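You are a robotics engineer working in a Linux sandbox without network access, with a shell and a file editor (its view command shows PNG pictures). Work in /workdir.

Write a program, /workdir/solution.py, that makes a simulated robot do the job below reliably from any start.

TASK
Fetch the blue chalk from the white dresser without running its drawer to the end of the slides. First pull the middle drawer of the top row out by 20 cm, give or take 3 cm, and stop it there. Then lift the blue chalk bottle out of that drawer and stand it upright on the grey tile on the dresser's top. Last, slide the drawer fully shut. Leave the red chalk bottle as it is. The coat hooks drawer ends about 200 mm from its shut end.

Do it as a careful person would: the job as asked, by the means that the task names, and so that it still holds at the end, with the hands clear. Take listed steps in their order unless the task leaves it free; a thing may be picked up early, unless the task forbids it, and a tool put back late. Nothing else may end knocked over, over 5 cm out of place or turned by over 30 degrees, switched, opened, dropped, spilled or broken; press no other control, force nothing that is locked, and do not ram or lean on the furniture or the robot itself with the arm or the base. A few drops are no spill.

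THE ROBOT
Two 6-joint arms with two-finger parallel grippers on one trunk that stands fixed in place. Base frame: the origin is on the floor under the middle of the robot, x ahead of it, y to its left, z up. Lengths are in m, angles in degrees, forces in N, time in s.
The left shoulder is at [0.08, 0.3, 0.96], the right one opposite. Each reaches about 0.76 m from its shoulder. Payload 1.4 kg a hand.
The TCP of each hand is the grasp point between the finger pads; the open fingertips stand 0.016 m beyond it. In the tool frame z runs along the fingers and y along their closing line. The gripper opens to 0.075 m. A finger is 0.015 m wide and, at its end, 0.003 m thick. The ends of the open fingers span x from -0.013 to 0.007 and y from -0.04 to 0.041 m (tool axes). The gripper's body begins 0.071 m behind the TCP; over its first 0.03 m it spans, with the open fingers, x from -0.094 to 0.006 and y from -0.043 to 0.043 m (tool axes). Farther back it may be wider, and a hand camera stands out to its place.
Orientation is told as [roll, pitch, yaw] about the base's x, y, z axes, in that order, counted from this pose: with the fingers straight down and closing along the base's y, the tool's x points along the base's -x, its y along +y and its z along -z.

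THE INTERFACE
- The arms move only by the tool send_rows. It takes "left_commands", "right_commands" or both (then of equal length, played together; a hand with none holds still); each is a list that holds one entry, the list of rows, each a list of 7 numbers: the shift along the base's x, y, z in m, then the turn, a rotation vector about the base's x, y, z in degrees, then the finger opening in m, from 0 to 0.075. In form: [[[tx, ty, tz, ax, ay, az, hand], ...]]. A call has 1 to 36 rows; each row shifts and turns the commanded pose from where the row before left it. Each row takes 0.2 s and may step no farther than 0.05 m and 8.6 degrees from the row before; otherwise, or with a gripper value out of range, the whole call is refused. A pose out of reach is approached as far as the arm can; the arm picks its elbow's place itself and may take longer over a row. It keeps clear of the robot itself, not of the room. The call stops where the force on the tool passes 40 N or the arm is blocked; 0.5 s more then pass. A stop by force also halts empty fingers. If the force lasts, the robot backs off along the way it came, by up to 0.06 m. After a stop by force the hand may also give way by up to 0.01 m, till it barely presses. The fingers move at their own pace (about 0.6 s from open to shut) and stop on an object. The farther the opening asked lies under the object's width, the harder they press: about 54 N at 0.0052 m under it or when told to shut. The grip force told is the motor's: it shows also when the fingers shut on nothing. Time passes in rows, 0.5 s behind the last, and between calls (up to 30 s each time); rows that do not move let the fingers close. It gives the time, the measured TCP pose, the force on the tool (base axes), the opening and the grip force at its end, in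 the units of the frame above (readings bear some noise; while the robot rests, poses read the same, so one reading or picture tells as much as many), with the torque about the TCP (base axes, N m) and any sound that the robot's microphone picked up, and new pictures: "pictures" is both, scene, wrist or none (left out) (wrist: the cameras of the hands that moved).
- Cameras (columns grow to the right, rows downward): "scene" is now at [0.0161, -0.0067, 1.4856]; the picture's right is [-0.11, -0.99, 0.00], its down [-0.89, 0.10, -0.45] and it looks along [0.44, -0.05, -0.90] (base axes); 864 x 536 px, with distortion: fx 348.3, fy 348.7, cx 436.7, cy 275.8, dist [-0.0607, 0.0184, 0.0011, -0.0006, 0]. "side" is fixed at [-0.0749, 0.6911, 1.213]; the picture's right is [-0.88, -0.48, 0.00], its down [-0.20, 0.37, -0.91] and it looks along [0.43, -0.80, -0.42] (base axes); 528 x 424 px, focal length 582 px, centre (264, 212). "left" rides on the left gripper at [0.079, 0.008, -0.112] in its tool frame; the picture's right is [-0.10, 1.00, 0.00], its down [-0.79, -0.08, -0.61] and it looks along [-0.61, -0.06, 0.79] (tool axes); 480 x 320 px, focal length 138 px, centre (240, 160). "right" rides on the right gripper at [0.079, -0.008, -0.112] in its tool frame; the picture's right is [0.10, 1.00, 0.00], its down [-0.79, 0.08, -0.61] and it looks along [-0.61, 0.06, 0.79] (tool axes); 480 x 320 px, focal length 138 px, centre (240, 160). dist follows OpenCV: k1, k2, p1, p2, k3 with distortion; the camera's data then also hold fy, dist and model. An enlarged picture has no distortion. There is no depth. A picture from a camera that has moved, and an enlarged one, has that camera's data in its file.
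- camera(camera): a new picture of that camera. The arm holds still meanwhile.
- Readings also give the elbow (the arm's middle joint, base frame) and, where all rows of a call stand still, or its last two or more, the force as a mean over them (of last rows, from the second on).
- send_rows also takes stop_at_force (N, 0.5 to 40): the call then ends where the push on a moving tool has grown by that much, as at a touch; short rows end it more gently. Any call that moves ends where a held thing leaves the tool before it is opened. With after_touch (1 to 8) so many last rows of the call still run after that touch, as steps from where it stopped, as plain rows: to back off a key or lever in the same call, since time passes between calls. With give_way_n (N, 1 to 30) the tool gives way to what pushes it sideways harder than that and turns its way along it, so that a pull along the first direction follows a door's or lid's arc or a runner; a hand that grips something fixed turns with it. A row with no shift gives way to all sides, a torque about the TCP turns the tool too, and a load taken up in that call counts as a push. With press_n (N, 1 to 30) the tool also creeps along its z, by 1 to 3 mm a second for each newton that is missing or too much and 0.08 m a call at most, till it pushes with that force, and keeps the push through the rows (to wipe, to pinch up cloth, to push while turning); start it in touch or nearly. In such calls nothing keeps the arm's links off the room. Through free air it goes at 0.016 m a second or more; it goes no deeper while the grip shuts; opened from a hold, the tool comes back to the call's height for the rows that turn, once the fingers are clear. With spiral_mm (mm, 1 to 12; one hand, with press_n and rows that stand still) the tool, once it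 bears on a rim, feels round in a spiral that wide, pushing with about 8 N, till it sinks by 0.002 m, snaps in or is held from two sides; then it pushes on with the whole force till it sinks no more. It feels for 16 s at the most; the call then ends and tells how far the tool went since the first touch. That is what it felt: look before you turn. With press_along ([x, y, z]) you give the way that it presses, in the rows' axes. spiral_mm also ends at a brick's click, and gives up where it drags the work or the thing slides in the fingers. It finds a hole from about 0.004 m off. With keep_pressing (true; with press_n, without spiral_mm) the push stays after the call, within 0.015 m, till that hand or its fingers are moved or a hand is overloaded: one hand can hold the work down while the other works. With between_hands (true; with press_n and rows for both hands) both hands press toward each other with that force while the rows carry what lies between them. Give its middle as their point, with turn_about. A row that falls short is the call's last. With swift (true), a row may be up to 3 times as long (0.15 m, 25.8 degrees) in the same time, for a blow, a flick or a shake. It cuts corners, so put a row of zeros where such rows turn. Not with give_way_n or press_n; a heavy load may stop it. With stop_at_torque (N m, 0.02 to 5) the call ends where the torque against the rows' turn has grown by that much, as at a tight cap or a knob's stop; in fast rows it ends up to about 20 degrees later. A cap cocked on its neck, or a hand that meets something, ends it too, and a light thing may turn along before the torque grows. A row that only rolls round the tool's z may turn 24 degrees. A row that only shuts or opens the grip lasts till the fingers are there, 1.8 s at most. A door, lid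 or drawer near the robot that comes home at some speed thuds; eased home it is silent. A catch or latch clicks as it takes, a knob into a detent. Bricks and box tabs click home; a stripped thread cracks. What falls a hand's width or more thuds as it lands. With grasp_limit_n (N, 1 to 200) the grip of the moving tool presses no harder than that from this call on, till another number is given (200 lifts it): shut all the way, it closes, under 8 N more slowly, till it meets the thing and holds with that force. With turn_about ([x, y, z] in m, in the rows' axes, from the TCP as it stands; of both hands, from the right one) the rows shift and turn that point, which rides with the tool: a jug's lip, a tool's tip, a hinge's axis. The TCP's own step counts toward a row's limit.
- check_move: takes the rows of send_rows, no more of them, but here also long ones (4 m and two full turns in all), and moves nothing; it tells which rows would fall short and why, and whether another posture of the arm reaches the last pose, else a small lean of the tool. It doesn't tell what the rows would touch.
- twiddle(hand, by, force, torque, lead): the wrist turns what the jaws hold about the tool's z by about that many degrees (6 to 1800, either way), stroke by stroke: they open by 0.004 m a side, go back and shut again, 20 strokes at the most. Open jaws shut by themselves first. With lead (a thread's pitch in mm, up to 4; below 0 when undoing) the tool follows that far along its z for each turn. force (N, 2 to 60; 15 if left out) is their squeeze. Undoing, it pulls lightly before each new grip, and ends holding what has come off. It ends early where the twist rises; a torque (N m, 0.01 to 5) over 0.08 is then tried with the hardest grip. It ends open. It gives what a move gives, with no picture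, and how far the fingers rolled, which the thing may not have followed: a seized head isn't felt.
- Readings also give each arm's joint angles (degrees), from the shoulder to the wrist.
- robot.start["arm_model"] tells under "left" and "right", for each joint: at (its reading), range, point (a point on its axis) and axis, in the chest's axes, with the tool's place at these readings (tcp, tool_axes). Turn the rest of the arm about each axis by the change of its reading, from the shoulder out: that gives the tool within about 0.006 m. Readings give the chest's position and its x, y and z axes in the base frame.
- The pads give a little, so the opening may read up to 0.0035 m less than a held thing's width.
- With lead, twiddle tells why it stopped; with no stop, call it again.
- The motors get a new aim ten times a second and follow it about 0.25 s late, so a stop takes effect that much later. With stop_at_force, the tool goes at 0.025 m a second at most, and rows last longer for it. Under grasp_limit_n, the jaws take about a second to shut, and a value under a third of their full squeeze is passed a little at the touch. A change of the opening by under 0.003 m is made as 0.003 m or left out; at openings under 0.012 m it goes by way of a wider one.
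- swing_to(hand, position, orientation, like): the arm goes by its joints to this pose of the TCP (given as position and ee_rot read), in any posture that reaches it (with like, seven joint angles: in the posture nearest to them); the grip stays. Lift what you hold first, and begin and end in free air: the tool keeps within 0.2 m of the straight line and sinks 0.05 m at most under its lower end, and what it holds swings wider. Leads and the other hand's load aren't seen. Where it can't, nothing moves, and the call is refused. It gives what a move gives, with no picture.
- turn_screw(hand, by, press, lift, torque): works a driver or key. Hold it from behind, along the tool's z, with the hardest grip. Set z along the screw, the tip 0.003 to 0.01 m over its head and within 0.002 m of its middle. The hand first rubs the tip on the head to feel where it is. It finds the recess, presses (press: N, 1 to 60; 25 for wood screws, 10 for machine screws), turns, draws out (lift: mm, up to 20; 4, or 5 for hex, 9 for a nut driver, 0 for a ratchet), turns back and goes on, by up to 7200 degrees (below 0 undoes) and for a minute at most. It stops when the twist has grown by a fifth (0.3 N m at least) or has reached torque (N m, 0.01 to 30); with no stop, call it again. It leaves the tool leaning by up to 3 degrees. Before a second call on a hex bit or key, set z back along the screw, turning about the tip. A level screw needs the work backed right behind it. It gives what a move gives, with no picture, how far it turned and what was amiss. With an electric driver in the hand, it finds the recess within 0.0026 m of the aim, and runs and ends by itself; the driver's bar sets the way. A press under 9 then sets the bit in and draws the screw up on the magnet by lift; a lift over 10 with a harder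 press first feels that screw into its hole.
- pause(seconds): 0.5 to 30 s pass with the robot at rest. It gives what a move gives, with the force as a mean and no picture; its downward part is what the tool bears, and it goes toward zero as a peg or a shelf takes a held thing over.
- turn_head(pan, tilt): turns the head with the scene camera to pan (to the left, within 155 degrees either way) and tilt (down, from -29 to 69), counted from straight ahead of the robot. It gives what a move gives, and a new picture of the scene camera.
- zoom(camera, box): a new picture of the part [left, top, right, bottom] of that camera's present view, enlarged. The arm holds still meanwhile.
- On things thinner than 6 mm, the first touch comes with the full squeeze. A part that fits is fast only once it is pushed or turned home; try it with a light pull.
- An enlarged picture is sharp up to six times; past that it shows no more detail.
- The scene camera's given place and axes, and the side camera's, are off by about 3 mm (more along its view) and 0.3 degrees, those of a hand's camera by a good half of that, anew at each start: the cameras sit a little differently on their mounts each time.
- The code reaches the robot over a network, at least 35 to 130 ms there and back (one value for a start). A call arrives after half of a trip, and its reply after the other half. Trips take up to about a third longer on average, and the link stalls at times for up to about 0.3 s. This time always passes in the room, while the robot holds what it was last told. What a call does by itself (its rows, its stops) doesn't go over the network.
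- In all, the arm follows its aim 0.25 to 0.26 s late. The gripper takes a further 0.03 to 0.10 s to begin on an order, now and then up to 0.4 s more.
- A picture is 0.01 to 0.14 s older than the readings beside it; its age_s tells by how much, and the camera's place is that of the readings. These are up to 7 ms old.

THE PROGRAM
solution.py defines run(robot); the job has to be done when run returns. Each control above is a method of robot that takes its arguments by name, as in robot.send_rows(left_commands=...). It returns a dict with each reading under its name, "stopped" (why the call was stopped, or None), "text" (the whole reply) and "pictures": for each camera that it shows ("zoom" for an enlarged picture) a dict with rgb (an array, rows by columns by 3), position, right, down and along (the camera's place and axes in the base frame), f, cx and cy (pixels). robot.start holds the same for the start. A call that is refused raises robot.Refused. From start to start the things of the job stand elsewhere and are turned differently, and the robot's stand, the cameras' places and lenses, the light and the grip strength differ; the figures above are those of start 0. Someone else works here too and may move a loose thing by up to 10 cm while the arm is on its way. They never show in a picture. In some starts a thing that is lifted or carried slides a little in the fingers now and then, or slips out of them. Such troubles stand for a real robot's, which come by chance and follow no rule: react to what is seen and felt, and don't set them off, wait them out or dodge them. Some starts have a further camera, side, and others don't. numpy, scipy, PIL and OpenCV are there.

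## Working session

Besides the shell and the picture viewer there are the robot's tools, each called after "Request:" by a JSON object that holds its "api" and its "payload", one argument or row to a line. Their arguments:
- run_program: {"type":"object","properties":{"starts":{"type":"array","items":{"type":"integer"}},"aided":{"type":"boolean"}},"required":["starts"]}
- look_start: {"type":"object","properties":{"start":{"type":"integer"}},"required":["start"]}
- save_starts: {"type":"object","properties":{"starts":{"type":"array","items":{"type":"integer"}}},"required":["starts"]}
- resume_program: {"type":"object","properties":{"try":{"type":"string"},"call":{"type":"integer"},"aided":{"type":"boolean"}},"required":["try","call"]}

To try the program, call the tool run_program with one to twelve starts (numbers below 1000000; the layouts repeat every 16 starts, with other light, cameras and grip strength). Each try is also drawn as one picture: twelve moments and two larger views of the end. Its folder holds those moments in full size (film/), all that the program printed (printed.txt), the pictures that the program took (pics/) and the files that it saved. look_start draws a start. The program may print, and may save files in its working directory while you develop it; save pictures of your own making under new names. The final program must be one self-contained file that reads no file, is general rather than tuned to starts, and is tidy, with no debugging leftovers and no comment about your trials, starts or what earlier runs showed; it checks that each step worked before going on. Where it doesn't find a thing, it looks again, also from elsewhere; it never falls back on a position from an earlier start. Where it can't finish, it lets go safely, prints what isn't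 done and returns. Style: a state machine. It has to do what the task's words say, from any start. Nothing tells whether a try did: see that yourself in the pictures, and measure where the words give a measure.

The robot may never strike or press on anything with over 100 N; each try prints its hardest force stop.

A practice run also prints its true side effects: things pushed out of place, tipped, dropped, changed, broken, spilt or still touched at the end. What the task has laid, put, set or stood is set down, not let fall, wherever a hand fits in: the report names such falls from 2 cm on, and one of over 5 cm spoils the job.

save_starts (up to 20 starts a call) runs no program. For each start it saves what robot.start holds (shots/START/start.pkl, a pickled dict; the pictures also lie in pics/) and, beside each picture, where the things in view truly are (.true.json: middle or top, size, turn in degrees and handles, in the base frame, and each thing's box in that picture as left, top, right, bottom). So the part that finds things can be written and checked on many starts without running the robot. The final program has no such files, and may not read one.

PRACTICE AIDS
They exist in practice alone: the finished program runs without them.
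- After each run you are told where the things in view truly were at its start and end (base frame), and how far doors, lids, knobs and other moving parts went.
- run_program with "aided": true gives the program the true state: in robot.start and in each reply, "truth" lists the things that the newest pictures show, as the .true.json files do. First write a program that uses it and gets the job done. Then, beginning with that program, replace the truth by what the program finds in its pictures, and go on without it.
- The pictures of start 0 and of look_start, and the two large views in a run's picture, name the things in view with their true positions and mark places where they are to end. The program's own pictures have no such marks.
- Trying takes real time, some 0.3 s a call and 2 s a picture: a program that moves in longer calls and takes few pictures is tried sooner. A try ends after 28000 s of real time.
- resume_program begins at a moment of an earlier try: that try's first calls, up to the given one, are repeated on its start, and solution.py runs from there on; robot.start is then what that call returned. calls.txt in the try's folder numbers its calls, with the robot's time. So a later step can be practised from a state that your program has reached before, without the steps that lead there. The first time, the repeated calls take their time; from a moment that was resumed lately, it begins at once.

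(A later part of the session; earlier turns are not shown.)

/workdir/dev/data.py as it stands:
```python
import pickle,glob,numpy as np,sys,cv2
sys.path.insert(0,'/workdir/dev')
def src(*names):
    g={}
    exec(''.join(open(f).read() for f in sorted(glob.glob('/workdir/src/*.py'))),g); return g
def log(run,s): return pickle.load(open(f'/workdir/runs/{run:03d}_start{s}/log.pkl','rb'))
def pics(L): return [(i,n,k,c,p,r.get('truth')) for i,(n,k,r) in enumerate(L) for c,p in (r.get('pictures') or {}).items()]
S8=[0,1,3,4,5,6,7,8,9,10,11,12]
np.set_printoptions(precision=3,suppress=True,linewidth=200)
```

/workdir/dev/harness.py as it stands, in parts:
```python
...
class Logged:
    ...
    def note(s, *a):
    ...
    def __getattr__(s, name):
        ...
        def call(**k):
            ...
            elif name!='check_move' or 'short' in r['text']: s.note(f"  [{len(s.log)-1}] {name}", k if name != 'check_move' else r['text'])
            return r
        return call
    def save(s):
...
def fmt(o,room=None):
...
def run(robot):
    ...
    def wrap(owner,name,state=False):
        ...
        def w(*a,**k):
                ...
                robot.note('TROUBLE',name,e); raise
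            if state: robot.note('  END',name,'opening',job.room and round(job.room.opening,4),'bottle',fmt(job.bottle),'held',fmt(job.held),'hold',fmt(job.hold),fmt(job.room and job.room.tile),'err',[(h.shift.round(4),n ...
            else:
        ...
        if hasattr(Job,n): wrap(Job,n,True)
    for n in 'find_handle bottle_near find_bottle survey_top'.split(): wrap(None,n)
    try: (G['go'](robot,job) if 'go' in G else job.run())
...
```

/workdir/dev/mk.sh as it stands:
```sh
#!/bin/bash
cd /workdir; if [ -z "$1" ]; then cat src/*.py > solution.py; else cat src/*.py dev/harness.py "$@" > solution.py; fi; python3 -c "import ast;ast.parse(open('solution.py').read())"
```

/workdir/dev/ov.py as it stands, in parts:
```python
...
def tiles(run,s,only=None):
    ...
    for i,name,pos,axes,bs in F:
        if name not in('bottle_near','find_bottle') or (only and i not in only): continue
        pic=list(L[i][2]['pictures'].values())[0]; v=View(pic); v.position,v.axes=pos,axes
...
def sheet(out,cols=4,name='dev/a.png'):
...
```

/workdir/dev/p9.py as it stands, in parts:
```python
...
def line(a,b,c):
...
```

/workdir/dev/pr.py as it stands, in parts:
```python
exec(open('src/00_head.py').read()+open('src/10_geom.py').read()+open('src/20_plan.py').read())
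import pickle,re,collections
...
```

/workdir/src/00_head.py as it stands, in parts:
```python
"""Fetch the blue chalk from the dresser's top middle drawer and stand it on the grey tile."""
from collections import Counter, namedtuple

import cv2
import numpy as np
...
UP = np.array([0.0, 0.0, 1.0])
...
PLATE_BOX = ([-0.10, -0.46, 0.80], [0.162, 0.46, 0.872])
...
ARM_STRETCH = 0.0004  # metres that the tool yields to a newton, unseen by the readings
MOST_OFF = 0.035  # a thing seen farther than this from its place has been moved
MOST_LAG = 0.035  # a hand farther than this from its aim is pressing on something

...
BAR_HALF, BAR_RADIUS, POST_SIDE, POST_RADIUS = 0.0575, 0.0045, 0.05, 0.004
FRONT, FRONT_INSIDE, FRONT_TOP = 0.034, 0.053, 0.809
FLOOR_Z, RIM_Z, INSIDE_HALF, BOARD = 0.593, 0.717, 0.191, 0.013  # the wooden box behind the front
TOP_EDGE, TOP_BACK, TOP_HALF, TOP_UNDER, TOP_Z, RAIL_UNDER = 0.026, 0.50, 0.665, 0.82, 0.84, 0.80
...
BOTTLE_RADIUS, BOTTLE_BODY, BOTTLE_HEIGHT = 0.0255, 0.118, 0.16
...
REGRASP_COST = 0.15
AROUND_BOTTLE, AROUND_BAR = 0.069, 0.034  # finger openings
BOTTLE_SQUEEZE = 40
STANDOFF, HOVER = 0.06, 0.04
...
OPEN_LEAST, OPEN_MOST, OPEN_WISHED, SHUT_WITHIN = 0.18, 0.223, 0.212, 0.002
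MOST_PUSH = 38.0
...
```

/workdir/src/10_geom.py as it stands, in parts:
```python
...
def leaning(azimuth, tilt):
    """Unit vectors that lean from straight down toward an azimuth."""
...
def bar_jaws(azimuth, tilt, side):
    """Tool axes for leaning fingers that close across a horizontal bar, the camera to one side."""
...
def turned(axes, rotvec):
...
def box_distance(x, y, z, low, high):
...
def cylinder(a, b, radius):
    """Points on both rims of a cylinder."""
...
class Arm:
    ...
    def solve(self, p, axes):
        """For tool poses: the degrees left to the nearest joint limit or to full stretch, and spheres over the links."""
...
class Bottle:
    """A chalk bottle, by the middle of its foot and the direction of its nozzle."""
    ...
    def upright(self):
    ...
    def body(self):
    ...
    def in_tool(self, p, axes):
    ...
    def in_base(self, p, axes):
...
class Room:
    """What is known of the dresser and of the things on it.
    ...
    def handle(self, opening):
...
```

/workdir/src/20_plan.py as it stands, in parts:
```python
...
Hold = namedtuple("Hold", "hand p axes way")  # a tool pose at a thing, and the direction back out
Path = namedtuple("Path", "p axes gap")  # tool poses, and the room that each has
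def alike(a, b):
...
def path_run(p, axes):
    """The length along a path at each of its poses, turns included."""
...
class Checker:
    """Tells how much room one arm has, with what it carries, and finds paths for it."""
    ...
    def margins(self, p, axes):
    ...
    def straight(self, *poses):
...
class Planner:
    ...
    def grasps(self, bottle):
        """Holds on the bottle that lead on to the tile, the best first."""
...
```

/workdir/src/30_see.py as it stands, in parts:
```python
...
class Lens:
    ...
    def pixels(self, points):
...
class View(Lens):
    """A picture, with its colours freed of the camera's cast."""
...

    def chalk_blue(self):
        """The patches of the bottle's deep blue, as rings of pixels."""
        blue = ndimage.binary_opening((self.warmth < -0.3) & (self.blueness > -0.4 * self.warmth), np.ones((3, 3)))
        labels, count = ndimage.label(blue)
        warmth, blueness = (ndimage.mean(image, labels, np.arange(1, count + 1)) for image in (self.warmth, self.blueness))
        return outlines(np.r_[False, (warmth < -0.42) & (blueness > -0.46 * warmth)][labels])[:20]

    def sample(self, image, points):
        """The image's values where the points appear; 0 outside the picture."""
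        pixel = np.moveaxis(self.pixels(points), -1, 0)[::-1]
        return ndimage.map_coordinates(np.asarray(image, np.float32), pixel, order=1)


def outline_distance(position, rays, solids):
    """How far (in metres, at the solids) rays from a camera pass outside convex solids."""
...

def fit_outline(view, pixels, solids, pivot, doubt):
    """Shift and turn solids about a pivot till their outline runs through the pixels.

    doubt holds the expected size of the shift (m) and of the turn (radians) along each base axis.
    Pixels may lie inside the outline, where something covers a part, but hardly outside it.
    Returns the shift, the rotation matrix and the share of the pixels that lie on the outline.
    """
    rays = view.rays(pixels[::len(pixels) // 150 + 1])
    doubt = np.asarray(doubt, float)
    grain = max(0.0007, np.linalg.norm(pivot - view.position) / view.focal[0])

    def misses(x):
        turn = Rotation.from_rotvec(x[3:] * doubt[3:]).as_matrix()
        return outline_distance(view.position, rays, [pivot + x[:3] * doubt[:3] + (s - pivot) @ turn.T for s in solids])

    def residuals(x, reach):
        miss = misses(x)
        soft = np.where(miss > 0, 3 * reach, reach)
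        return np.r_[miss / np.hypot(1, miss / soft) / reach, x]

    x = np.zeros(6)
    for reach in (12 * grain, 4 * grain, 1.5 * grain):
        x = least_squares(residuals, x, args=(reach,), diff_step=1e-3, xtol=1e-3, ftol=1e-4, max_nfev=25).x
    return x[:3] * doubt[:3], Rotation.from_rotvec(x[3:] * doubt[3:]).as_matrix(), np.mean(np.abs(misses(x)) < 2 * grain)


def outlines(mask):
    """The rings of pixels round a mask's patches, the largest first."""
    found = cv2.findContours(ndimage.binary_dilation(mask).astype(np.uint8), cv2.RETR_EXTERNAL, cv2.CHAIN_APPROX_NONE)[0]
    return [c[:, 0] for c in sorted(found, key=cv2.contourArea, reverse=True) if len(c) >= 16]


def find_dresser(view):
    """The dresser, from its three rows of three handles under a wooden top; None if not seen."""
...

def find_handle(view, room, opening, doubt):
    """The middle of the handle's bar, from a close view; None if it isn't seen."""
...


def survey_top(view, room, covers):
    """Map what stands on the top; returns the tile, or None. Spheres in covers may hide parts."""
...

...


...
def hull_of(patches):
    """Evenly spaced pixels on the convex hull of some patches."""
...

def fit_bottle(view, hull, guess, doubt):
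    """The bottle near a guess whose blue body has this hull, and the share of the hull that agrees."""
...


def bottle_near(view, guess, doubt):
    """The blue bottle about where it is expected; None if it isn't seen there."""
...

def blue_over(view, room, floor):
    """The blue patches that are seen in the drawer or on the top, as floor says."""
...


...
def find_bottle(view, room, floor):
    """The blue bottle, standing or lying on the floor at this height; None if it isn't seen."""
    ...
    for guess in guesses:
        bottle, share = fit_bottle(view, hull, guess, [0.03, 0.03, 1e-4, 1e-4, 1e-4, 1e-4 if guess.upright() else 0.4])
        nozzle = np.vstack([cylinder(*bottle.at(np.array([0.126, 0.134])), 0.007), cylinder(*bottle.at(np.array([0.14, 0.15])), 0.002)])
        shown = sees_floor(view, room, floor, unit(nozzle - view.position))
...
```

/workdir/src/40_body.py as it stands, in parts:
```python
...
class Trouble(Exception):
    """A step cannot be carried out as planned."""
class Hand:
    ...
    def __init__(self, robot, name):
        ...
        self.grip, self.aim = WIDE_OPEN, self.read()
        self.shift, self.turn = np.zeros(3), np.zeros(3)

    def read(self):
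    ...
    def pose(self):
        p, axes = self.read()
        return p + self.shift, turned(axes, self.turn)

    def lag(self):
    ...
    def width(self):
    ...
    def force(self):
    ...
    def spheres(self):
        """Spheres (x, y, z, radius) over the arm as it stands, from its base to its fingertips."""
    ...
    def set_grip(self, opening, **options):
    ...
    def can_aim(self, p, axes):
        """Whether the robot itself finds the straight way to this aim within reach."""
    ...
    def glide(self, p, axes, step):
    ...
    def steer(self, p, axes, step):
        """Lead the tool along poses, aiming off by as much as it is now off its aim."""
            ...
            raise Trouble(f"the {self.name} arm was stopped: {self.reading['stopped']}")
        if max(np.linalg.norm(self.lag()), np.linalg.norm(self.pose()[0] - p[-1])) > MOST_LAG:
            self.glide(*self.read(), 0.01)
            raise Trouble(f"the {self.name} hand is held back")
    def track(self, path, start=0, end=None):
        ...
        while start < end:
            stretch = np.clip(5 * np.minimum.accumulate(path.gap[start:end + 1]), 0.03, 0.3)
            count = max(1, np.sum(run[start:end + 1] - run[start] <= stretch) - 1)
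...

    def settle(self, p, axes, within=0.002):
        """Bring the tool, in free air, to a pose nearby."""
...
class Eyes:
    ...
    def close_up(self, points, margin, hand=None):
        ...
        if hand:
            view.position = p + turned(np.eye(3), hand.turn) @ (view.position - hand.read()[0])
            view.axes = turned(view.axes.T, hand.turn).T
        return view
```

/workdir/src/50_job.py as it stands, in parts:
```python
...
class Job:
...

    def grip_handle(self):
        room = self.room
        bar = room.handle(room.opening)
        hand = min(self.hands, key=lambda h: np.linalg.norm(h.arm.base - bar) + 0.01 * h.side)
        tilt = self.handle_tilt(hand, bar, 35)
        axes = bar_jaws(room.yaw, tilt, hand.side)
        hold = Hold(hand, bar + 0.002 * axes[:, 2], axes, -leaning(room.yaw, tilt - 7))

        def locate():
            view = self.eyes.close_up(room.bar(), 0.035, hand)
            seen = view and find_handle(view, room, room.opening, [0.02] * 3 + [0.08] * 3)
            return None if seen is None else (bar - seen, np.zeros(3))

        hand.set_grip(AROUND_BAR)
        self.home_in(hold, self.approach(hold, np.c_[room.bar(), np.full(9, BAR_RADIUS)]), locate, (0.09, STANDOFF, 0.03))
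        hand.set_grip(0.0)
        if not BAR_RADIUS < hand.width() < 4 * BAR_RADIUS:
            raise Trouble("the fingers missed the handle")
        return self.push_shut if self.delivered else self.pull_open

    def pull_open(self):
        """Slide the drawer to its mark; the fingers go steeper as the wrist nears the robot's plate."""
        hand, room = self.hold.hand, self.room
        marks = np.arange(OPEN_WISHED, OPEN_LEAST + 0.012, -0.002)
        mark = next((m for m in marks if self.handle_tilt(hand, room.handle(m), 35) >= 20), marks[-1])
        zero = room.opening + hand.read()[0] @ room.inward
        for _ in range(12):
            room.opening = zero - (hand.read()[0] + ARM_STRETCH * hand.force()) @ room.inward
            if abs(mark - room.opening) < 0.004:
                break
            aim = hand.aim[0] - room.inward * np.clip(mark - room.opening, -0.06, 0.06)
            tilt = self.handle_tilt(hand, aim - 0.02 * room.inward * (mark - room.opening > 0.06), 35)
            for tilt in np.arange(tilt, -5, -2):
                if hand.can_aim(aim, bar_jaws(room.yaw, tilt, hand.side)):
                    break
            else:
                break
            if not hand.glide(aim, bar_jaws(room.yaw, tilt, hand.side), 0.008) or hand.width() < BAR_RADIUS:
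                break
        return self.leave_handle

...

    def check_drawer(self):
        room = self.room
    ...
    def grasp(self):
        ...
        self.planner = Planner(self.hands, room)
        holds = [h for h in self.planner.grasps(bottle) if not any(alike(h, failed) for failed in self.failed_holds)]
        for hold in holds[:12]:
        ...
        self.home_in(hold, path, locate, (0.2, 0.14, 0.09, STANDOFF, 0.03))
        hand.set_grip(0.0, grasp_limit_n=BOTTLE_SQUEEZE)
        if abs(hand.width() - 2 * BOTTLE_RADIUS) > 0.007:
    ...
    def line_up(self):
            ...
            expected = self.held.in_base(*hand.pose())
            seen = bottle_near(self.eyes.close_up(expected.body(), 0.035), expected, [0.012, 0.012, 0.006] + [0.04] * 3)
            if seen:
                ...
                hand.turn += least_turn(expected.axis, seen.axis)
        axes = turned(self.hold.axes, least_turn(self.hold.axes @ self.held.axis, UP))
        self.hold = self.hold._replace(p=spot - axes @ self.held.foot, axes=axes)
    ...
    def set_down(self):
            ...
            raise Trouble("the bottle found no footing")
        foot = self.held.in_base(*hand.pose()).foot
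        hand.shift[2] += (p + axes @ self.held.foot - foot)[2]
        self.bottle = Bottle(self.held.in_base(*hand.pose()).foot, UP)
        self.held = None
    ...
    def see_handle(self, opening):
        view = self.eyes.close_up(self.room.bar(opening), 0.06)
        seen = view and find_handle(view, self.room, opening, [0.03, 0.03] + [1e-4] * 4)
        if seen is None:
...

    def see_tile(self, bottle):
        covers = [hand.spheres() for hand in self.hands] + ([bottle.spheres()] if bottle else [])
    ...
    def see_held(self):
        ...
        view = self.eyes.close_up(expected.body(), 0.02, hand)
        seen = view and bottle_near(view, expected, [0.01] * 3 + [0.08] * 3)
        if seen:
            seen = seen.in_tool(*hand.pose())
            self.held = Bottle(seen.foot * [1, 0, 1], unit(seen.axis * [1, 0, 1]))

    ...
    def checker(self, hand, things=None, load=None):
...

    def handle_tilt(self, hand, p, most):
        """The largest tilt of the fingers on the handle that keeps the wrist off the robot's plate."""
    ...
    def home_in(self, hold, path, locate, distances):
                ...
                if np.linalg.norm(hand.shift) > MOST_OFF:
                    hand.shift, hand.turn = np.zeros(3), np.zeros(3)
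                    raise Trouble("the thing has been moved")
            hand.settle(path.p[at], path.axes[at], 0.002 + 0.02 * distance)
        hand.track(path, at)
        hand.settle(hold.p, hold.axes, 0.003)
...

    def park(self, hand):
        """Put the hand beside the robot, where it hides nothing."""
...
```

View /workdir/dev/a.png

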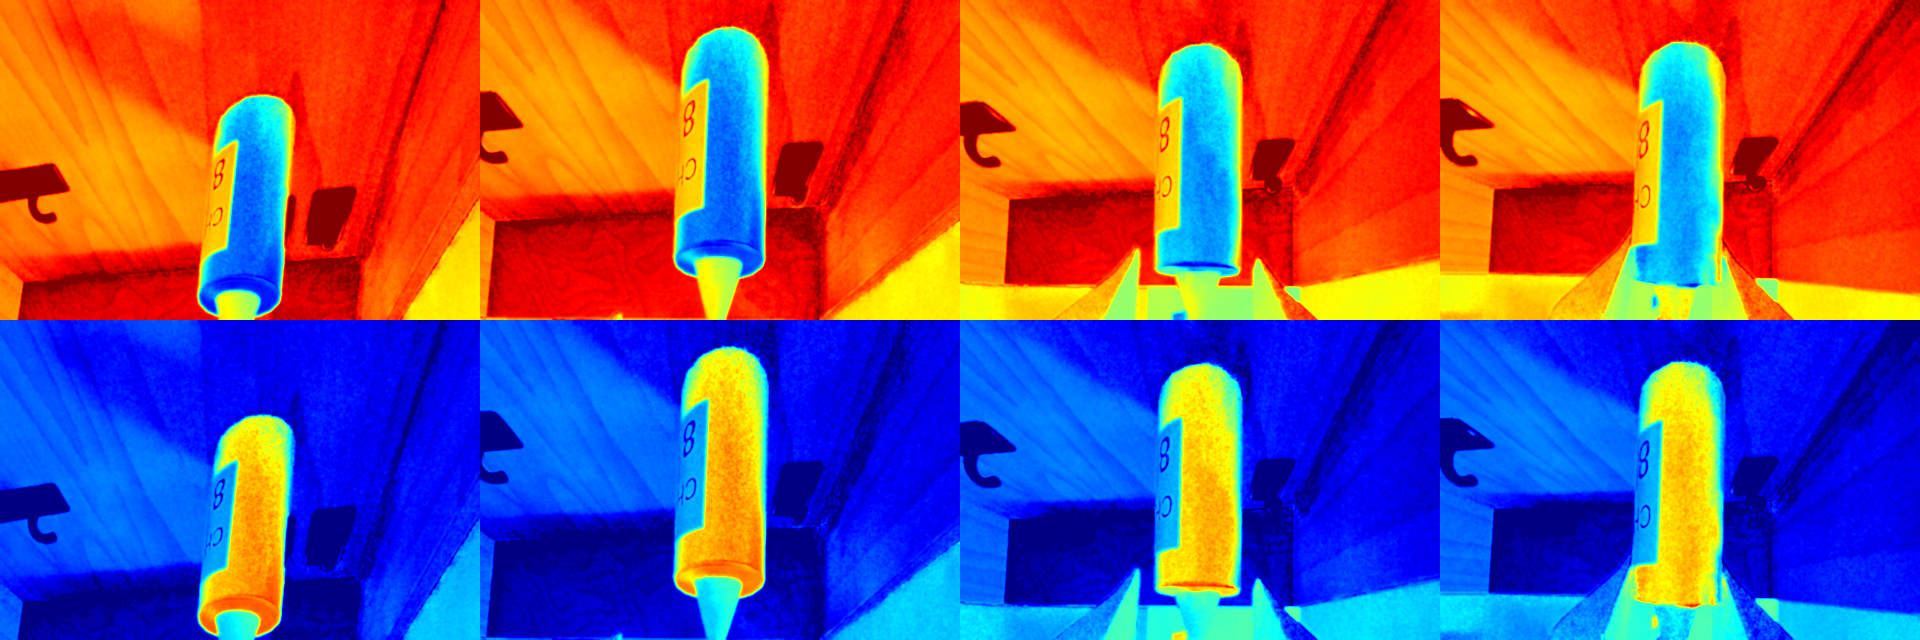

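```bash
cd /workdir && python3 - <<'EOF'
def sub(f,a,b,n=1):
    s=open(f).read(); assert s.count(a)>=1,(f,a); open(f,'w').write(s.replace(a,b))
def cut(f,a,b,new):
    s=open(f).read(); i=s.index(a); j=s.index(b,i); open(f,'w').write(s[:i]+new+s[j:])
S='src/30_see.py'
cut(S,'    def chalk_blue','    def sample','''    def chalk_blue(self):
        """The patches of the bottle's deep blue, as rings of pixels."""
        blueness = self.blueness
        labels, count = ndimage.label(ndimage.binary_opening(blueness > np.maximum(-0.4 * self.warmth, 0.13), np.ones((3, 3))))
        index = np.arange(count + 1)
        peak = np.array(ndimage.maximum(ndimage.minimum_filter(blueness, 3), labels, index))
        cores = labels * (blueness > 0.6 * peak[labels])
        blue, cold = (ndimage.sum(image, cores, index) for image in (blueness, -self.warmth))
        core = ((index > 0) & (peak > 0.22) & (blue > 0.46 * cold) & (blue < cold))[cores]
        half_way = (ndimage.maximum_filter(blueness, 15) + ndimage.minimum_filter(blueness, 15)) / 2
        return outlines(ndimage.binary_dilation(core, iterations=10, mask=blueness > half_way))[:20]

''')
cut(S,'def fit_outline','def outlines','''def fit_outline(view, pixels, solids, pivot, doubt):
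    """Shift and turn solids about a pivot till their outline runs through the pixels.

    doubt holds the expected size of the shift (m) and of the turn (radians) along each base axis.
    Pixels may lie inside the outline, where something covers a part, but hardly outside it.
    Returns the motion, as a shift and a matrix, and the share of the pixels that lie on the outline.
    """
    rays = view.rays(pixels[::len(pixels) // 150 + 1])
    doubt = np.asarray(doubt, float)
    grain = max(0.0007, np.linalg.norm(solids[0].mean(axis=0) - view.position) / view.focal[0])

    def motion(x):
        turn = turned(np.eye(3), x[3:] * doubt[3:])
        return pivot + x[:3] * doubt[:3] - turn @ pivot, turn

    def misses(x):
        shift, turn = motion(x)
        return outline_distance(view.position, rays, [shift + solid @ turn.T for solid in solids])

    def residuals(x, reach):
        miss = misses(x)
        soft = np.where(miss > 0, 3 * reach, reach)
        return np.r_[miss / np.hypot(1, miss / soft) / reach * np.sqrt(OUTLINE_WORTH / len(rays)), x]

    x = np.zeros(6)
    for reach in (12 * grain, 4 * grain, 1.5 * grain):
        x = least_squares(residuals, x, args=(reach,), diff_step=1e-3, xtol=1e-3, ftol=1e-4, max_nfev=25).x
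    return motion(x), np.mean(np.abs(misses(x)) < 2 * grain)


''')
cut(S,'def find_handle','def survey_top','''def match_handle(view, room, opening, pivot, doubt):
    """The motion that takes the handle to where a close view shows it; None if it isn't seen."""
    middle = room.handle(opening)
    posts = [middle + room.left * side for side in (-POST_SIDE, POST_SIDE)]
    solids = [cylinder(post, post + room.inward * FRONT, POST_RADIUS) for post in posts]
    solids.append(cylinder(middle - room.left * BAR_HALF, middle + room.left * BAR_HALF, BAR_RADIUS))
    for patch in outlines(view.warmth > 0.5)[:8]:
        if np.percentile(outline_distance(view.position, view.rays(patch), solids), 90) < 0.035:
            motion, share = fit_outline(view, patch, solids, pivot, doubt)
            if share > 0.7 and np.ptp(view.rays(patch) @ room.left) * np.linalg.norm(middle - view.position) > 0.06:
                return motion
    return None


''')
cut(S,'def fit_bottle','def blue_over','''def match_bottle(view, bottle, pivot, doubt):
    """The motion that takes the bottle to where it shows, near its place; None if it isn't seen there."""
    patches = [patch for patch in view.chalk_blue()
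               if np.percentile(outline_distance(view.position, view.rays(patch), [bottle.body()]), 80) < 0.03]
    if not patches:
        return None
    motion, share = fit_outline(view, hull_of(patches), [bottle.body()], pivot, doubt)
    return motion if share > 0.45 else None


''')
sub(S,'''        bottle, share = fit_bottle(view, hull, guess, [0.03, 0.03, 1e-4, 1e-4, 1e-4, 1e-4 if guess.upright() else 0.4])
''','''        doubt = [0.03, 0.03, 1e-4, 1e-4, 1e-4, 1e-4 if guess.upright() else 0.4]
        motion, share = fit_outline(view, hull, [guess.body()], guess.at(BOTTLE_BODY), doubt)
        bottle = guess.in_base(*motion)
''')
H='src/00_head.py'
sub(H,"# Paths","# Sight\nOUTLINE_WORTH = 20  # an outline tells as much as so many points measured apart\nHAND_DOUBT = [0.008] * 3 + [0.06] * 3  # how far a hand may be shifted, and turned about its wrist\n\n# Paths")
sub(H,"MOST_OFF = 0.035","MOST_OFF = 0.032")
sub(H,"MOST_LAG = 0.035  # a hand farther than this from its aim is pressing on something","MOST_LAG, MOST_LAG_LOADED = 0.022, 0.045  # a hand farther than this from its aim presses on something")
B='src/40_body.py'
sub(B,"        self.shift, self.turn = np.zeros(3), np.zeros(3)\n","        self.error = np.zeros(3), np.eye(3)\n")
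sub(B,'''        return p + self.shift, turned(axes, self.turn)
''','''        return p + axes @ self.error[0], axes @ self.error[1]

    def wrist(self):
        p, axes = self.pose()
        return p + axes @ self.arm.wrist_in_tool

    def correct(self, shift, turn):
        """Take in that the hand is truly where this motion takes it."""
        (p, axes), (read_p, read_axes) = self.pose(), self.read()
        self.error = (shift + turn @ p - read_p) @ read_axes, read_axes.T @ turn @ axes

    def forget_error(self):
        self.error = np.zeros(3), np.eye(3)
''')
sub(B,'''        if max(np.linalg.norm(self.lag()), np.linalg.norm(self.pose()[0] - p[-1])) > MOST_LAG:
''','''        most = MOST_LAG_LOADED if self.grip == 0 else MOST_LAG
        if max(np.linalg.norm(self.lag()), np.linalg.norm(self.pose()[0] - p[-1])) > most:
''')
sub(B,"np.minimum.accumulate(path.gap[start:end + 1]), 0.03, 0.3)","np.minimum.accumulate(path.gap[start:end + 1]) - 0.03, 0.02, 0.3)")
sub(B,"np.clip(5 * np.min","np.clip(6 * np.min")
sub(B,'''            view.position = p + turned(np.eye(3), hand.turn) @ (view.position - hand.read()[0])
            view.axes = turned(view.axes.T, hand.turn).T
''','''            turn = axes @ hand.read()[1].T
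            view.position, view.axes = p + turn @ (view.position - hand.read()[0]), view.axes @ turn.T
''')
sub(B,'''    def settle(self''','''    def draw_back(self, shift):
        """Move straight on in short stretches, keeping to the line."""
        p, axes = self.pose()
        for share in (0.15, 0.35, 0.65, 1):
            self.steer(p[None] + share * shift, axes[None], 0.008)

    def settle(self''')
J='src/50_job.py'
cut(J,'    def grip_handle','    def check_drawer','''    def grip_handle(self):
        room = self.room
        bar = room.handle(room.opening)
        hands = sorted(self.hands, key=lambda h: np.linalg.norm(h.arm.base - bar) + 0.01 * h.side)
        holds = [self.handle_hold(hand, bar)[0] for hand in hands]
        hold, path = self.first_approach(holds, np.c_[room.bar(), np.full(9, BAR_RADIUS)], AROUND_BAR)
        hand = hold.hand

        def locate():
            view = self.eyes.close_up(room.bar(), 0.035, hand)
            return view and match_handle(view, room, room.opening, hand.wrist(), HAND_DOUBT)

        self.home_in(hold, path, locate, (0.12, STANDOFF, 0.03))
        hand.set_grip(0.0, grasp_limit_n=200)
        if not BAR_RADIUS < hand.width() < 4 * BAR_RADIUS:
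            raise Trouble("the fingers missed the handle")
        self.failed_holds = []
        return self.push_shut if self.delivered else self.pull_open

    def pull_open(self):
        """Slide the drawer to its mark; the fingers go steeper as the wrist nears the robot's plate."""
        hand, room = self.hold.hand, self.room
        marks = np.arange(OPEN_WISHED, OPEN_LEAST + 0.012, -0.002)
        mark = next((m for m in marks if self.handle_hold(hand, room.handle(m))[1] > 0.011), marks[-1])
        zero = room.opening + hand.read()[0] @ room.inward
        for _ in range(12):
            room.opening = zero - (hand.read()[0] + ARM_STRETCH * hand.force()) @ room.inward
            if abs(mark - room.opening) < 0.003:
                break
            aim = hand.aim[0] - room.inward * np.clip(mark - room.opening, -0.06, 0.06)
            last_aim = hand.aim[0] - room.inward * min(mark - room.opening, 0.1)
            tilts = (t for t in np.arange(self.plate_tilt(hand, last_aim, 35), -5, -2)
                     if hand.can_aim(aim, bar_jaws(room.yaw, t, hand.side)))
            tilt = next(tilts, None)
            if tilt is None or not hand.glide(aim, bar_jaws(room.yaw, tilt, hand.side), 0.008) or hand.width() < BAR_RADIUS:
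                break
        return self.leave_handle

    def push_shut(self):
        """Slide the drawer in, ease it home and press till it gives no further."""
        hand, room = self.hold.hand, self.room
        zero, stalls = room.opening + hand.read()[0] @ room.inward, 0
        for _ in range(40):
            before = room.opening
            stride = np.clip(room.opening - 0.025, 0.006, 0.04)
            axes = bar_jaws(room.yaw, self.plate_tilt(hand, hand.read()[0], 45), hand.side)
            if not hand.glide(hand.aim[0] + room.inward * stride, axes, 0.008 if stride > 0.01 else 0.004):
                break
            room.opening = zero - hand.read()[0] @ room.inward
            stalls = stalls + 1 if before - room.opening < 0.45 * stride and room.opening < 0.03 else 0
            if stalls > self.visits[self.push_shut] + 1 or -hand.force() @ room.inward > MOST_PUSH:
                break
        room.opening = max(room.opening, 0.0)
        return self.leave_handle

    def leave_handle(self):
        """Stop pulling or pushing, then let go."""
        hand = self.hold.hand
        self.hold = self.handle_hold(hand, self.room.handle(self.room.opening))[0]
        hand.glide(hand.read()[0], self.hold.axes, 0.008)
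        self.back_out()
        return self.check_drawer

''')
cut(J,'''        holds = [h for h in self.planner.grasps''','        hand.set_grip(0.0, grasp_limit_n=BOTTLE','''        hold, path = self.first_approach(self.planner.grasps(bottle), bottle.spheres(), AROUND_BOTTLE)
        hand = hold.hand

        def locate():
            view = self.eyes.close_up(bottle.body(), 0.035, hand)
            return view and match_bottle(view, bottle, hand.wrist(), HAND_DOUBT)

        self.home_in(hold, path, locate, (0.18, 0.11, STANDOFF, 0.03))
''')
cut(J,'''            seen = bottle_near(self.eyes.close_up(expected''','        axes = turned(self.hold.axes','''            motion = match_bottle(self.eyes.close_up(expected.body(), 0.035), expected, hand.wrist(), HAND_DOUBT)
            if motion:
                hand.correct(*motion)
''')
sub(J,'''        foot = self.held.in_base(*hand.pose()).foot
        hand.shift[2] += (p + axes @ self.held.foot - foot)[2]
''','''        hand.correct(UP * (p + axes @ self.held.foot - self.held.in_base(*hand.pose()).foot), np.eye(3))
''')
cut(J,'''        seen = view and find_handle(view, self.room''','    def see_tile','''        middle = self.room.handle(opening)
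        motion = view and match_handle(view, self.room, opening, middle, [0.03, 0.03] + [1e-4] * 4)
        if motion is None:
            raise Trouble("the handle is not in sight")
        return motion[0] + motion[1] @ middle

''')
sub(J,'''        seen = view and bottle_near(view, expected, [0.01] * 3 + [0.08] * 3)
        if seen:
            seen = seen.in_tool(*hand.pose())
''','''        motion = view and match_bottle(view, expected, hand.pose()[0], [0.008] * 3 + [0.08] * 3)
        if motion:
            seen = expected.in_base(*motion).in_tool(*hand.pose())
''')
cut(J,'    def handle_tilt','    def park','''    def plate_tilt(self, hand, p, most):
        """The largest tilt of the fingers on the handle that keeps hand and wrist off the robot's plate."""
        tilts = np.arange(most, -5, -1.0)
        _, centres, radii = self.checker(hand).spheres(p, bar_jaws(self.room.yaw, tilts, hand.side))
        clear = (box_distance(*np.moveaxis(centres, -1, 0), *PLATE_BOX) - radii).min(axis=1) > 0.004
        return tilts[np.argmax(clear)] if clear.any() else tilts[-1]

    def handle_hold(self, hand, bar):
        """The hold on the handle, were it here, that has most room between plate and drawer; and that room."""
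        room = copy(self.room)
        room.opening = (room.origin - bar) @ room.inward
        tilts = np.arange(35, 9, -1.0)
        axes, ways = bar_jaws(room.yaw, tilts, hand.side), -leaning(room.yaw, tilts - 6)
        on_way = bar + np.multiply.outer(np.linspace(0, STANDOFF, 5), ways)
        gap = Checker(hand.arm, room, AROUND_BAR).margins(on_way, np.repeat([axes], 5, axis=0))[1].min(axis=0)
        best = np.argmax(np.minimum(gap, 0.012))
        return Hold(hand, bar + 0.002 * axes[best, :, 2], axes[best], ways[best]), gap[best]

    def first_approach(self, holds, thing, opening):
        """The first hold that hasn't failed and that a path leads to, past the thing's spheres; and that path."""
        fresh = [hold for hold in holds if not any(alike(hold, failed) for failed in self.failed_holds)]
        for hold in fresh[:10] + holds[:10]:
            hand, before = hold.hand, (hold.p + STANDOFF * hold.way, hold.axes)
            if hand.arm.solve(hold.p, hold.axes)[0] < 0:
                continue
            if hand.grip != opening:
                hand.set_grip(opening)
            route = self.checker(hand, thing).route(hand.pose(), before)
            if route:
                last = self.checker(hand).straight(before, (hold.p, hold.axes))
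                return hold, Path(*(np.concatenate(parts) for parts in zip(route, last)))
        raise Trouble("no clear way for the hand")

    def home_in(self, hold, path, locate, distances):
        """Follow a path to a hold; at these distances from it, locate tells where the thing shows."""
        hand, run, at = hold.hand, path_run(path.p, path.axes), 0
        for distance in distances:
            stop = np.searchsorted(run, run[-1] - distance - 1e-4)
            self.hold = hold if distance < STANDOFF else None
            hand.track(path, at, stop)
            at, motion = stop, locate()
            if motion is None and distance == STANDOFF:
                raise Trouble("the thing is not where it was")
            if motion:
                shift, turn = motion
                hand.correct(-shift @ turn, turn.T)
                if np.linalg.norm(hand.error[0]) > MOST_OFF:
                    hand.forget_error()
                    raise Trouble("the thing has been moved")
            hand.settle(path.p[at], path.axes[at], 0.002 + 0.03 * distance)
        hand.track(path, at)
        hand.settle(hold.p, hold.axes, 0.003)

    def back_out(self):
        """Open the fingers, leave the hold the way that it was reached, and park."""
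        (hand, _, _, way), self.hold = self.hold, None
        hand.set_grip(AROUND_BAR if hand.width() < AROUND_BAR + 0.005 else AROUND_BOTTLE)
        hand.draw_back(STANDOFF * way)
        self.park(hand)

''')
sub(J,"        hand.shift, hand.turn = np.zeros(3), np.zeros(3)\n\n\ndef run","        hand.forget_error()\n\n\ndef run")
sub(H,"from collections import Counter, namedtuple\n","from collections import Counter, namedtuple\nfrom copy import copy\n")
sub(H,"AROUND_BAR = 0.069, 0.034","AROUND_BAR = 0.069, 0.03")
D='dev/harness.py'
cut(D,"            if state: robot.note('  END'","            return r\n        if owner","""            errs=[((h.error[0]*1000).round(1),np.degrees(Rotation.from_matrix(h.error[1]).as_rotvec()).round(1)) for h in job.hands if h.error[0].any()]
            if state: robot.note('  END',name,'opening',job.room and round(job.room.opening,4),'bottle',fmt(job.bottle),'held',fmt(job.held),'hold',fmt(job.hold),fmt(job.room and job.room.tile),'err',errs)
            elif name=='correct': robot.note('  ERR',errs)
            else:
                if name=='match_bottle': bs=(a[1],r and a[1].in_base(*r))
                elif name=='find_bottle': bs=(None,r)
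                else: bs=(None,None)
                robot.note('  SEE',name,fmt(bs) if 'bottle' in name else fmt(r) if name=='survey_top' else r and (r[0]+r[1]@a[1].handle(a[2]),np.degrees(Rotation.from_matrix(r[1]).as_rotvec()).round(1)))
                fits.append((len(robot.log)-1,name,a[0].position,a[0].axes,[x and (x.foot,x.axis) for x in bs]))
""")
sub(D,"    for n in 'find_handle bottle_near find_bottle survey_top'.split(): wrap(None,n)","    for n in 'match_handle match_bottle find_bottle survey_top'.split(): wrap(None,n)\n    wrap(Hand,'correct')")
sub('dev/ov.py',"('bottle_near','find_bottle')","('bottle_near','match_bottle','find_bottle')")
EOF
cat > dev/ed.py <<'EOF'
def sub(f,a,b):
    f='/workdir/'+f; s=open(f).read(); assert s.count(a)>=1,(f,a); open(f,'w').write(s.replace(a,b))
def cut(f,a,b,new):
    f='/workdir/'+f; s=open(f).read(); i=s.index(a); j=s.index(b,i) if b else len(s); open(f,'w').write(s[:i]+new+s[j:])
H,G,P,S,B,J=['src/'+x+'.py' for x in '00_head 10_geom 20_plan 30_see 40_body 50_job'.split()]
EOF
cat > dev/q2.py <<'EOF'
from ov import *
class R: pass
L=log(13,0); r=R(); r.start=L[0][2]; job=Job(r); h=job.hands[1]; out=[]
bo=Bottle(np.array([.406,.092,.593]),UP)
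for i,j in ((49,48),(52,51),(55,54),(59,58),(63,62),(67,66)):
    h.reading=L[j][2]; v=View(L[i][2]['pictures']['zoom']); p,axes=h.pose(); turn=axes@h.read()[1].T
    v.position,v.axes=p+turn@(v.position-h.read()[0]),v.axes@turn.T
    m=match_bottle(v,bo,h.wrist(),HAND_DOUBT); h.correct(-m[0]@m[1],m[1].T)
    print(i,(h.error[0]*1000).round(1),np.degrees(Rotation.from_matrix(h.error[1]).as_rotvec()).round(1))
    im=np.ascontiguousarray(L[i][2]['pictures']['zoom']['rgb'][:,:,::-1]); im=np.clip(255*(im/255.)**.6,0,255).astype(np.uint8)
    for q in v.chalk_blue(): cv2.polylines(im,[q],True,(0,255,255),1)
    cv2.polylines(im,[cv2.convexHull(v.pixels(bo.in_base(*m).body()).round().astype(np.int32))],True,(0,255,0),1); out.append(im)
sheet(out,3)
job.room=Room([.462,.05,0],0.)
for o in (0,.1,.19,.195,.2,.205,.212):
    hd,gap=job.handle_hold(job.hands[0],job.room.handle(o)); print(o,np.degrees(np.arccos(-hd.axes[2,2])),gap)
for s in S8:
    L=log(8,s); P=pics(L)[-8:]; room=find_dresser(View(P[0][4])); room.opening=.2
    b=find_bottle(View(P[7][4]),room,FLOOR_Z); t=[t for t in P[7][5] if t['name']=='chalk bottle' and t['centre'][2]<.8][0]
    print(s,b and (b.foot[:2]-t['centre'][:2],b.axis),len(blue_over(View(P[5][4]),room,TOP_Z)))
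EOF
python3 dev/q2.py
```

```text
49 [13.1 -3.6 10.1] [ 1.4  2.7 -2.8]
52 [11.8 -6.  12.6] [ 2.2  2.5 -3.6]
55 [ 12.  -10.4   9.9] [ 3.   4.7 -1. ]
59 [ 11.1 -11.9   9. ] [ 3.7  6.  -2.9]
63 [ 13.6 -14.8   5.6] [ 4.7  6.  -4.7]
67 [ 16.9 -12.4   6.6] [ 5.   6.8 -6.6]
0 18.999999999999996 0.011994752645492554
0.1 18.000000000000007 0.012066240966320039
0.19 18.000000000000007 0.012066240966320039
0.195 18.000000000000007 0.012066255867481232
0.2 18.000000000000007 0.012066240966320039
0.205 17.000000000000007 0.01148159795999527
0.212 14.999999999999996 0.009103089511394501
0 (array([0.004, 0.004]), array([ 0., -0.,  1.])) 0
1 (array([-0.002, -0.004]), array([0., 0., 1.])) 0
3 (array([0.004, 0.003]), array([ 0., -0.,  1.])) 0
4 (array([0.001, 0.001]), array([0., 0., 1.])) 0
5 (array([0.001, 0.008]), array([0., 0., 1.])) 0
6 (array([-0.005,  0.002]), array([0., 0., 1.])) 0
7 (array([-0.001, -0.004]), array([ 0., -0.,  1.])) 0
8 (array([-0.005, -0.007]), array([-0., -0.,  1.])) 0
9 (array([0.008, 0.004]), array([0., 0., 1.])) 0
10 (array([0.008, 0.002]), array([0., 0., 1.])) 0
11 (array([-0.   , -0.008]), array([-0., -0.,  1.])) 0
12 (array([0.001, 0.004]), array([ 0., -0.,  1.])) 0
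```

View /workdir/dev/a.png

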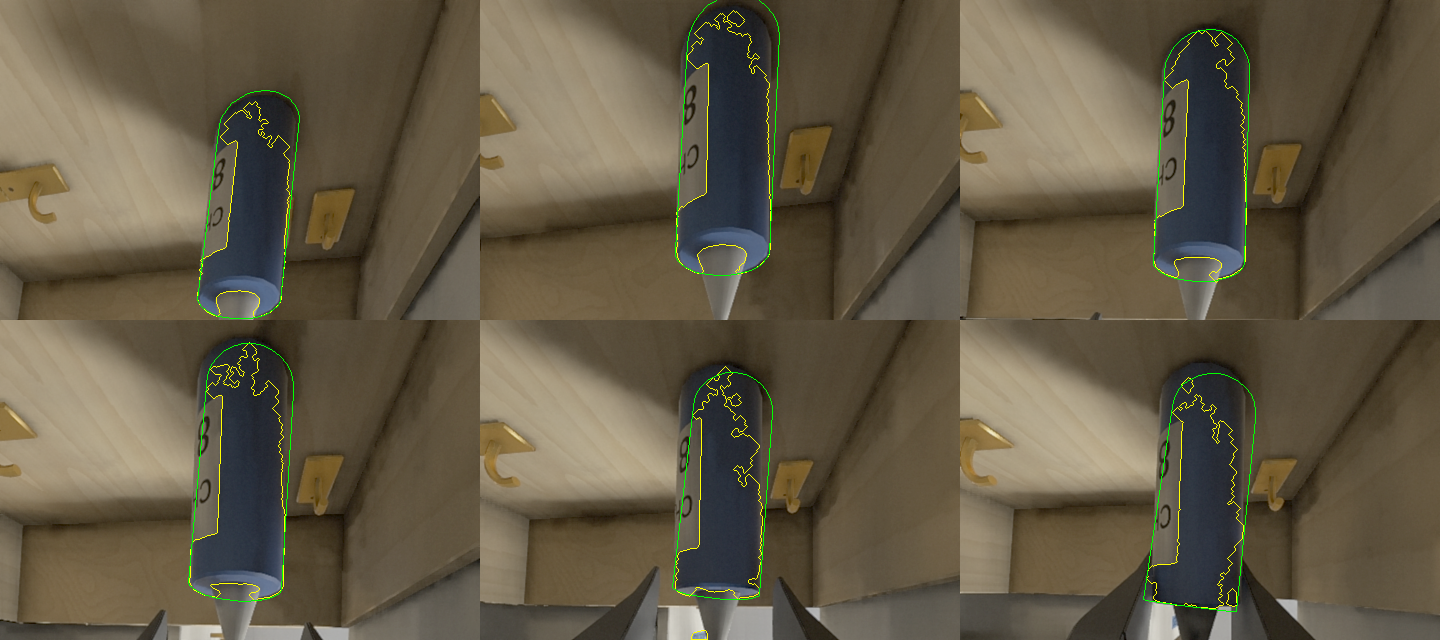

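```bash
cd /workdir && python3 - <<'EOF'
import sys; sys.path.insert(0,'dev')
from ed import *
cut(S,"        half_way = ","    def sample",'''        high, low = ndimage.maximum_filter(blueness, 11), ndimage.minimum_filter(blueness, 11)
        within_edges = np.where(high - low > 0.2, blueness > (high + low) / 2, blueness > 0.06)
        return outlines(ndimage.binary_dilation(core, iterations=25, mask=within_edges))[:20]

''')
EOF
python3 dev/q2.py | head -6
```

```text
49 [14.  -2.9 14.9] [ 1.4  2.6 -1.4]
52 [16.8 -7.7 19.8] [ 2.5  3.  -0.8]
55 [ 17.6 -10.6  19.5] [ 3.   3.1 -0.3]
59 [ 18.7 -13.7  17.9] [3.8 2.6 0.1]Traceback (most recent call last):
  File "/workdir/dev/q2.py", line 8, in <module>
    m=match_bottle(v,bo,h.wrist(),HAND_DOUBT); h.correct(-m[0]@m[1],m[1].T)
                                                          ~^^^
TypeError: 'NoneType' object is not subscriptable
```

View /workdir/dev/a.png

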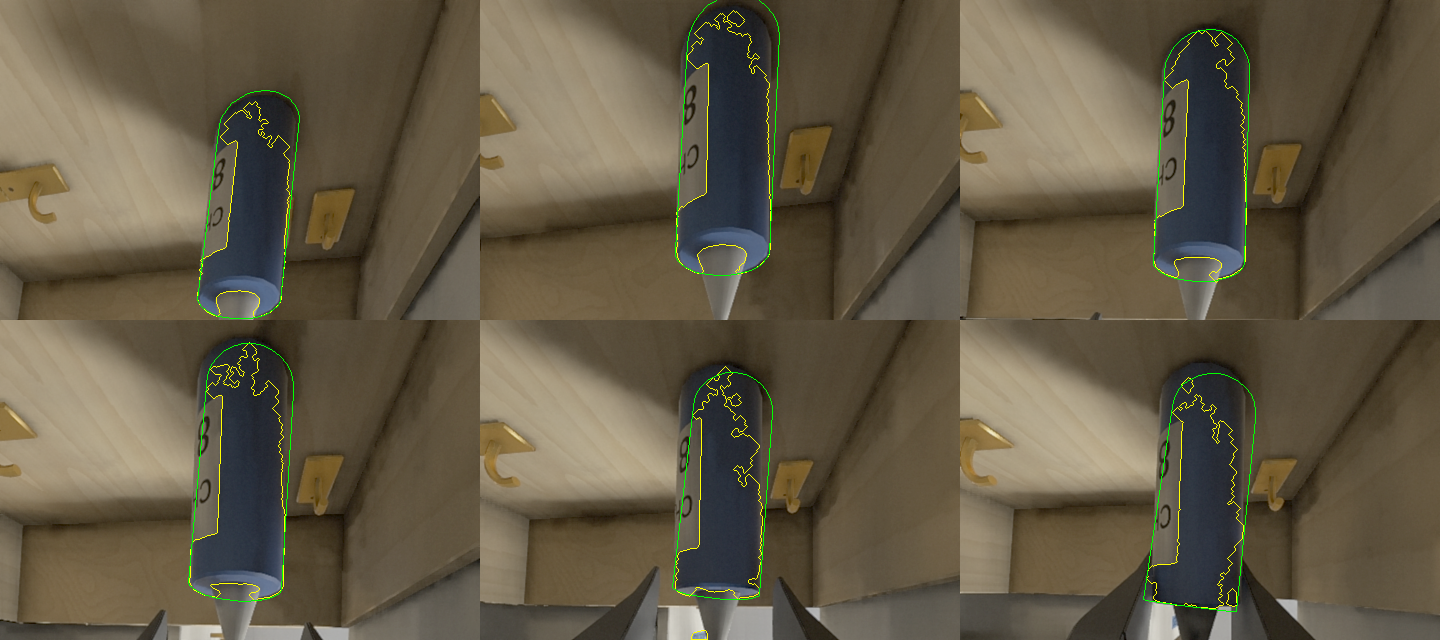

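```bash
cd /workdir && cat > dev/q1.py <<'EOF'
from ov import *
L=log(13,0); out=[]
for i in (49,55,59,63,67,73,75,44,91):
    pic=L[i][2]['pictures']['zoom']; v=View(pic)
    im=np.ascontiguousarray(pic['rgb'][:,:,::-1]); im=np.clip(255*(im/255.)**.6,0,255).astype(np.uint8)
    for q in v.chalk_blue(): cv2.polylines(im,[q],True,(0,255,255),1)
    out.append(cv2.resize(im,(480,320),interpolation=cv2.INTER_AREA))
sheet(out,3)
EOF
python3 dev/q1.py
```

```text
(no output)
```

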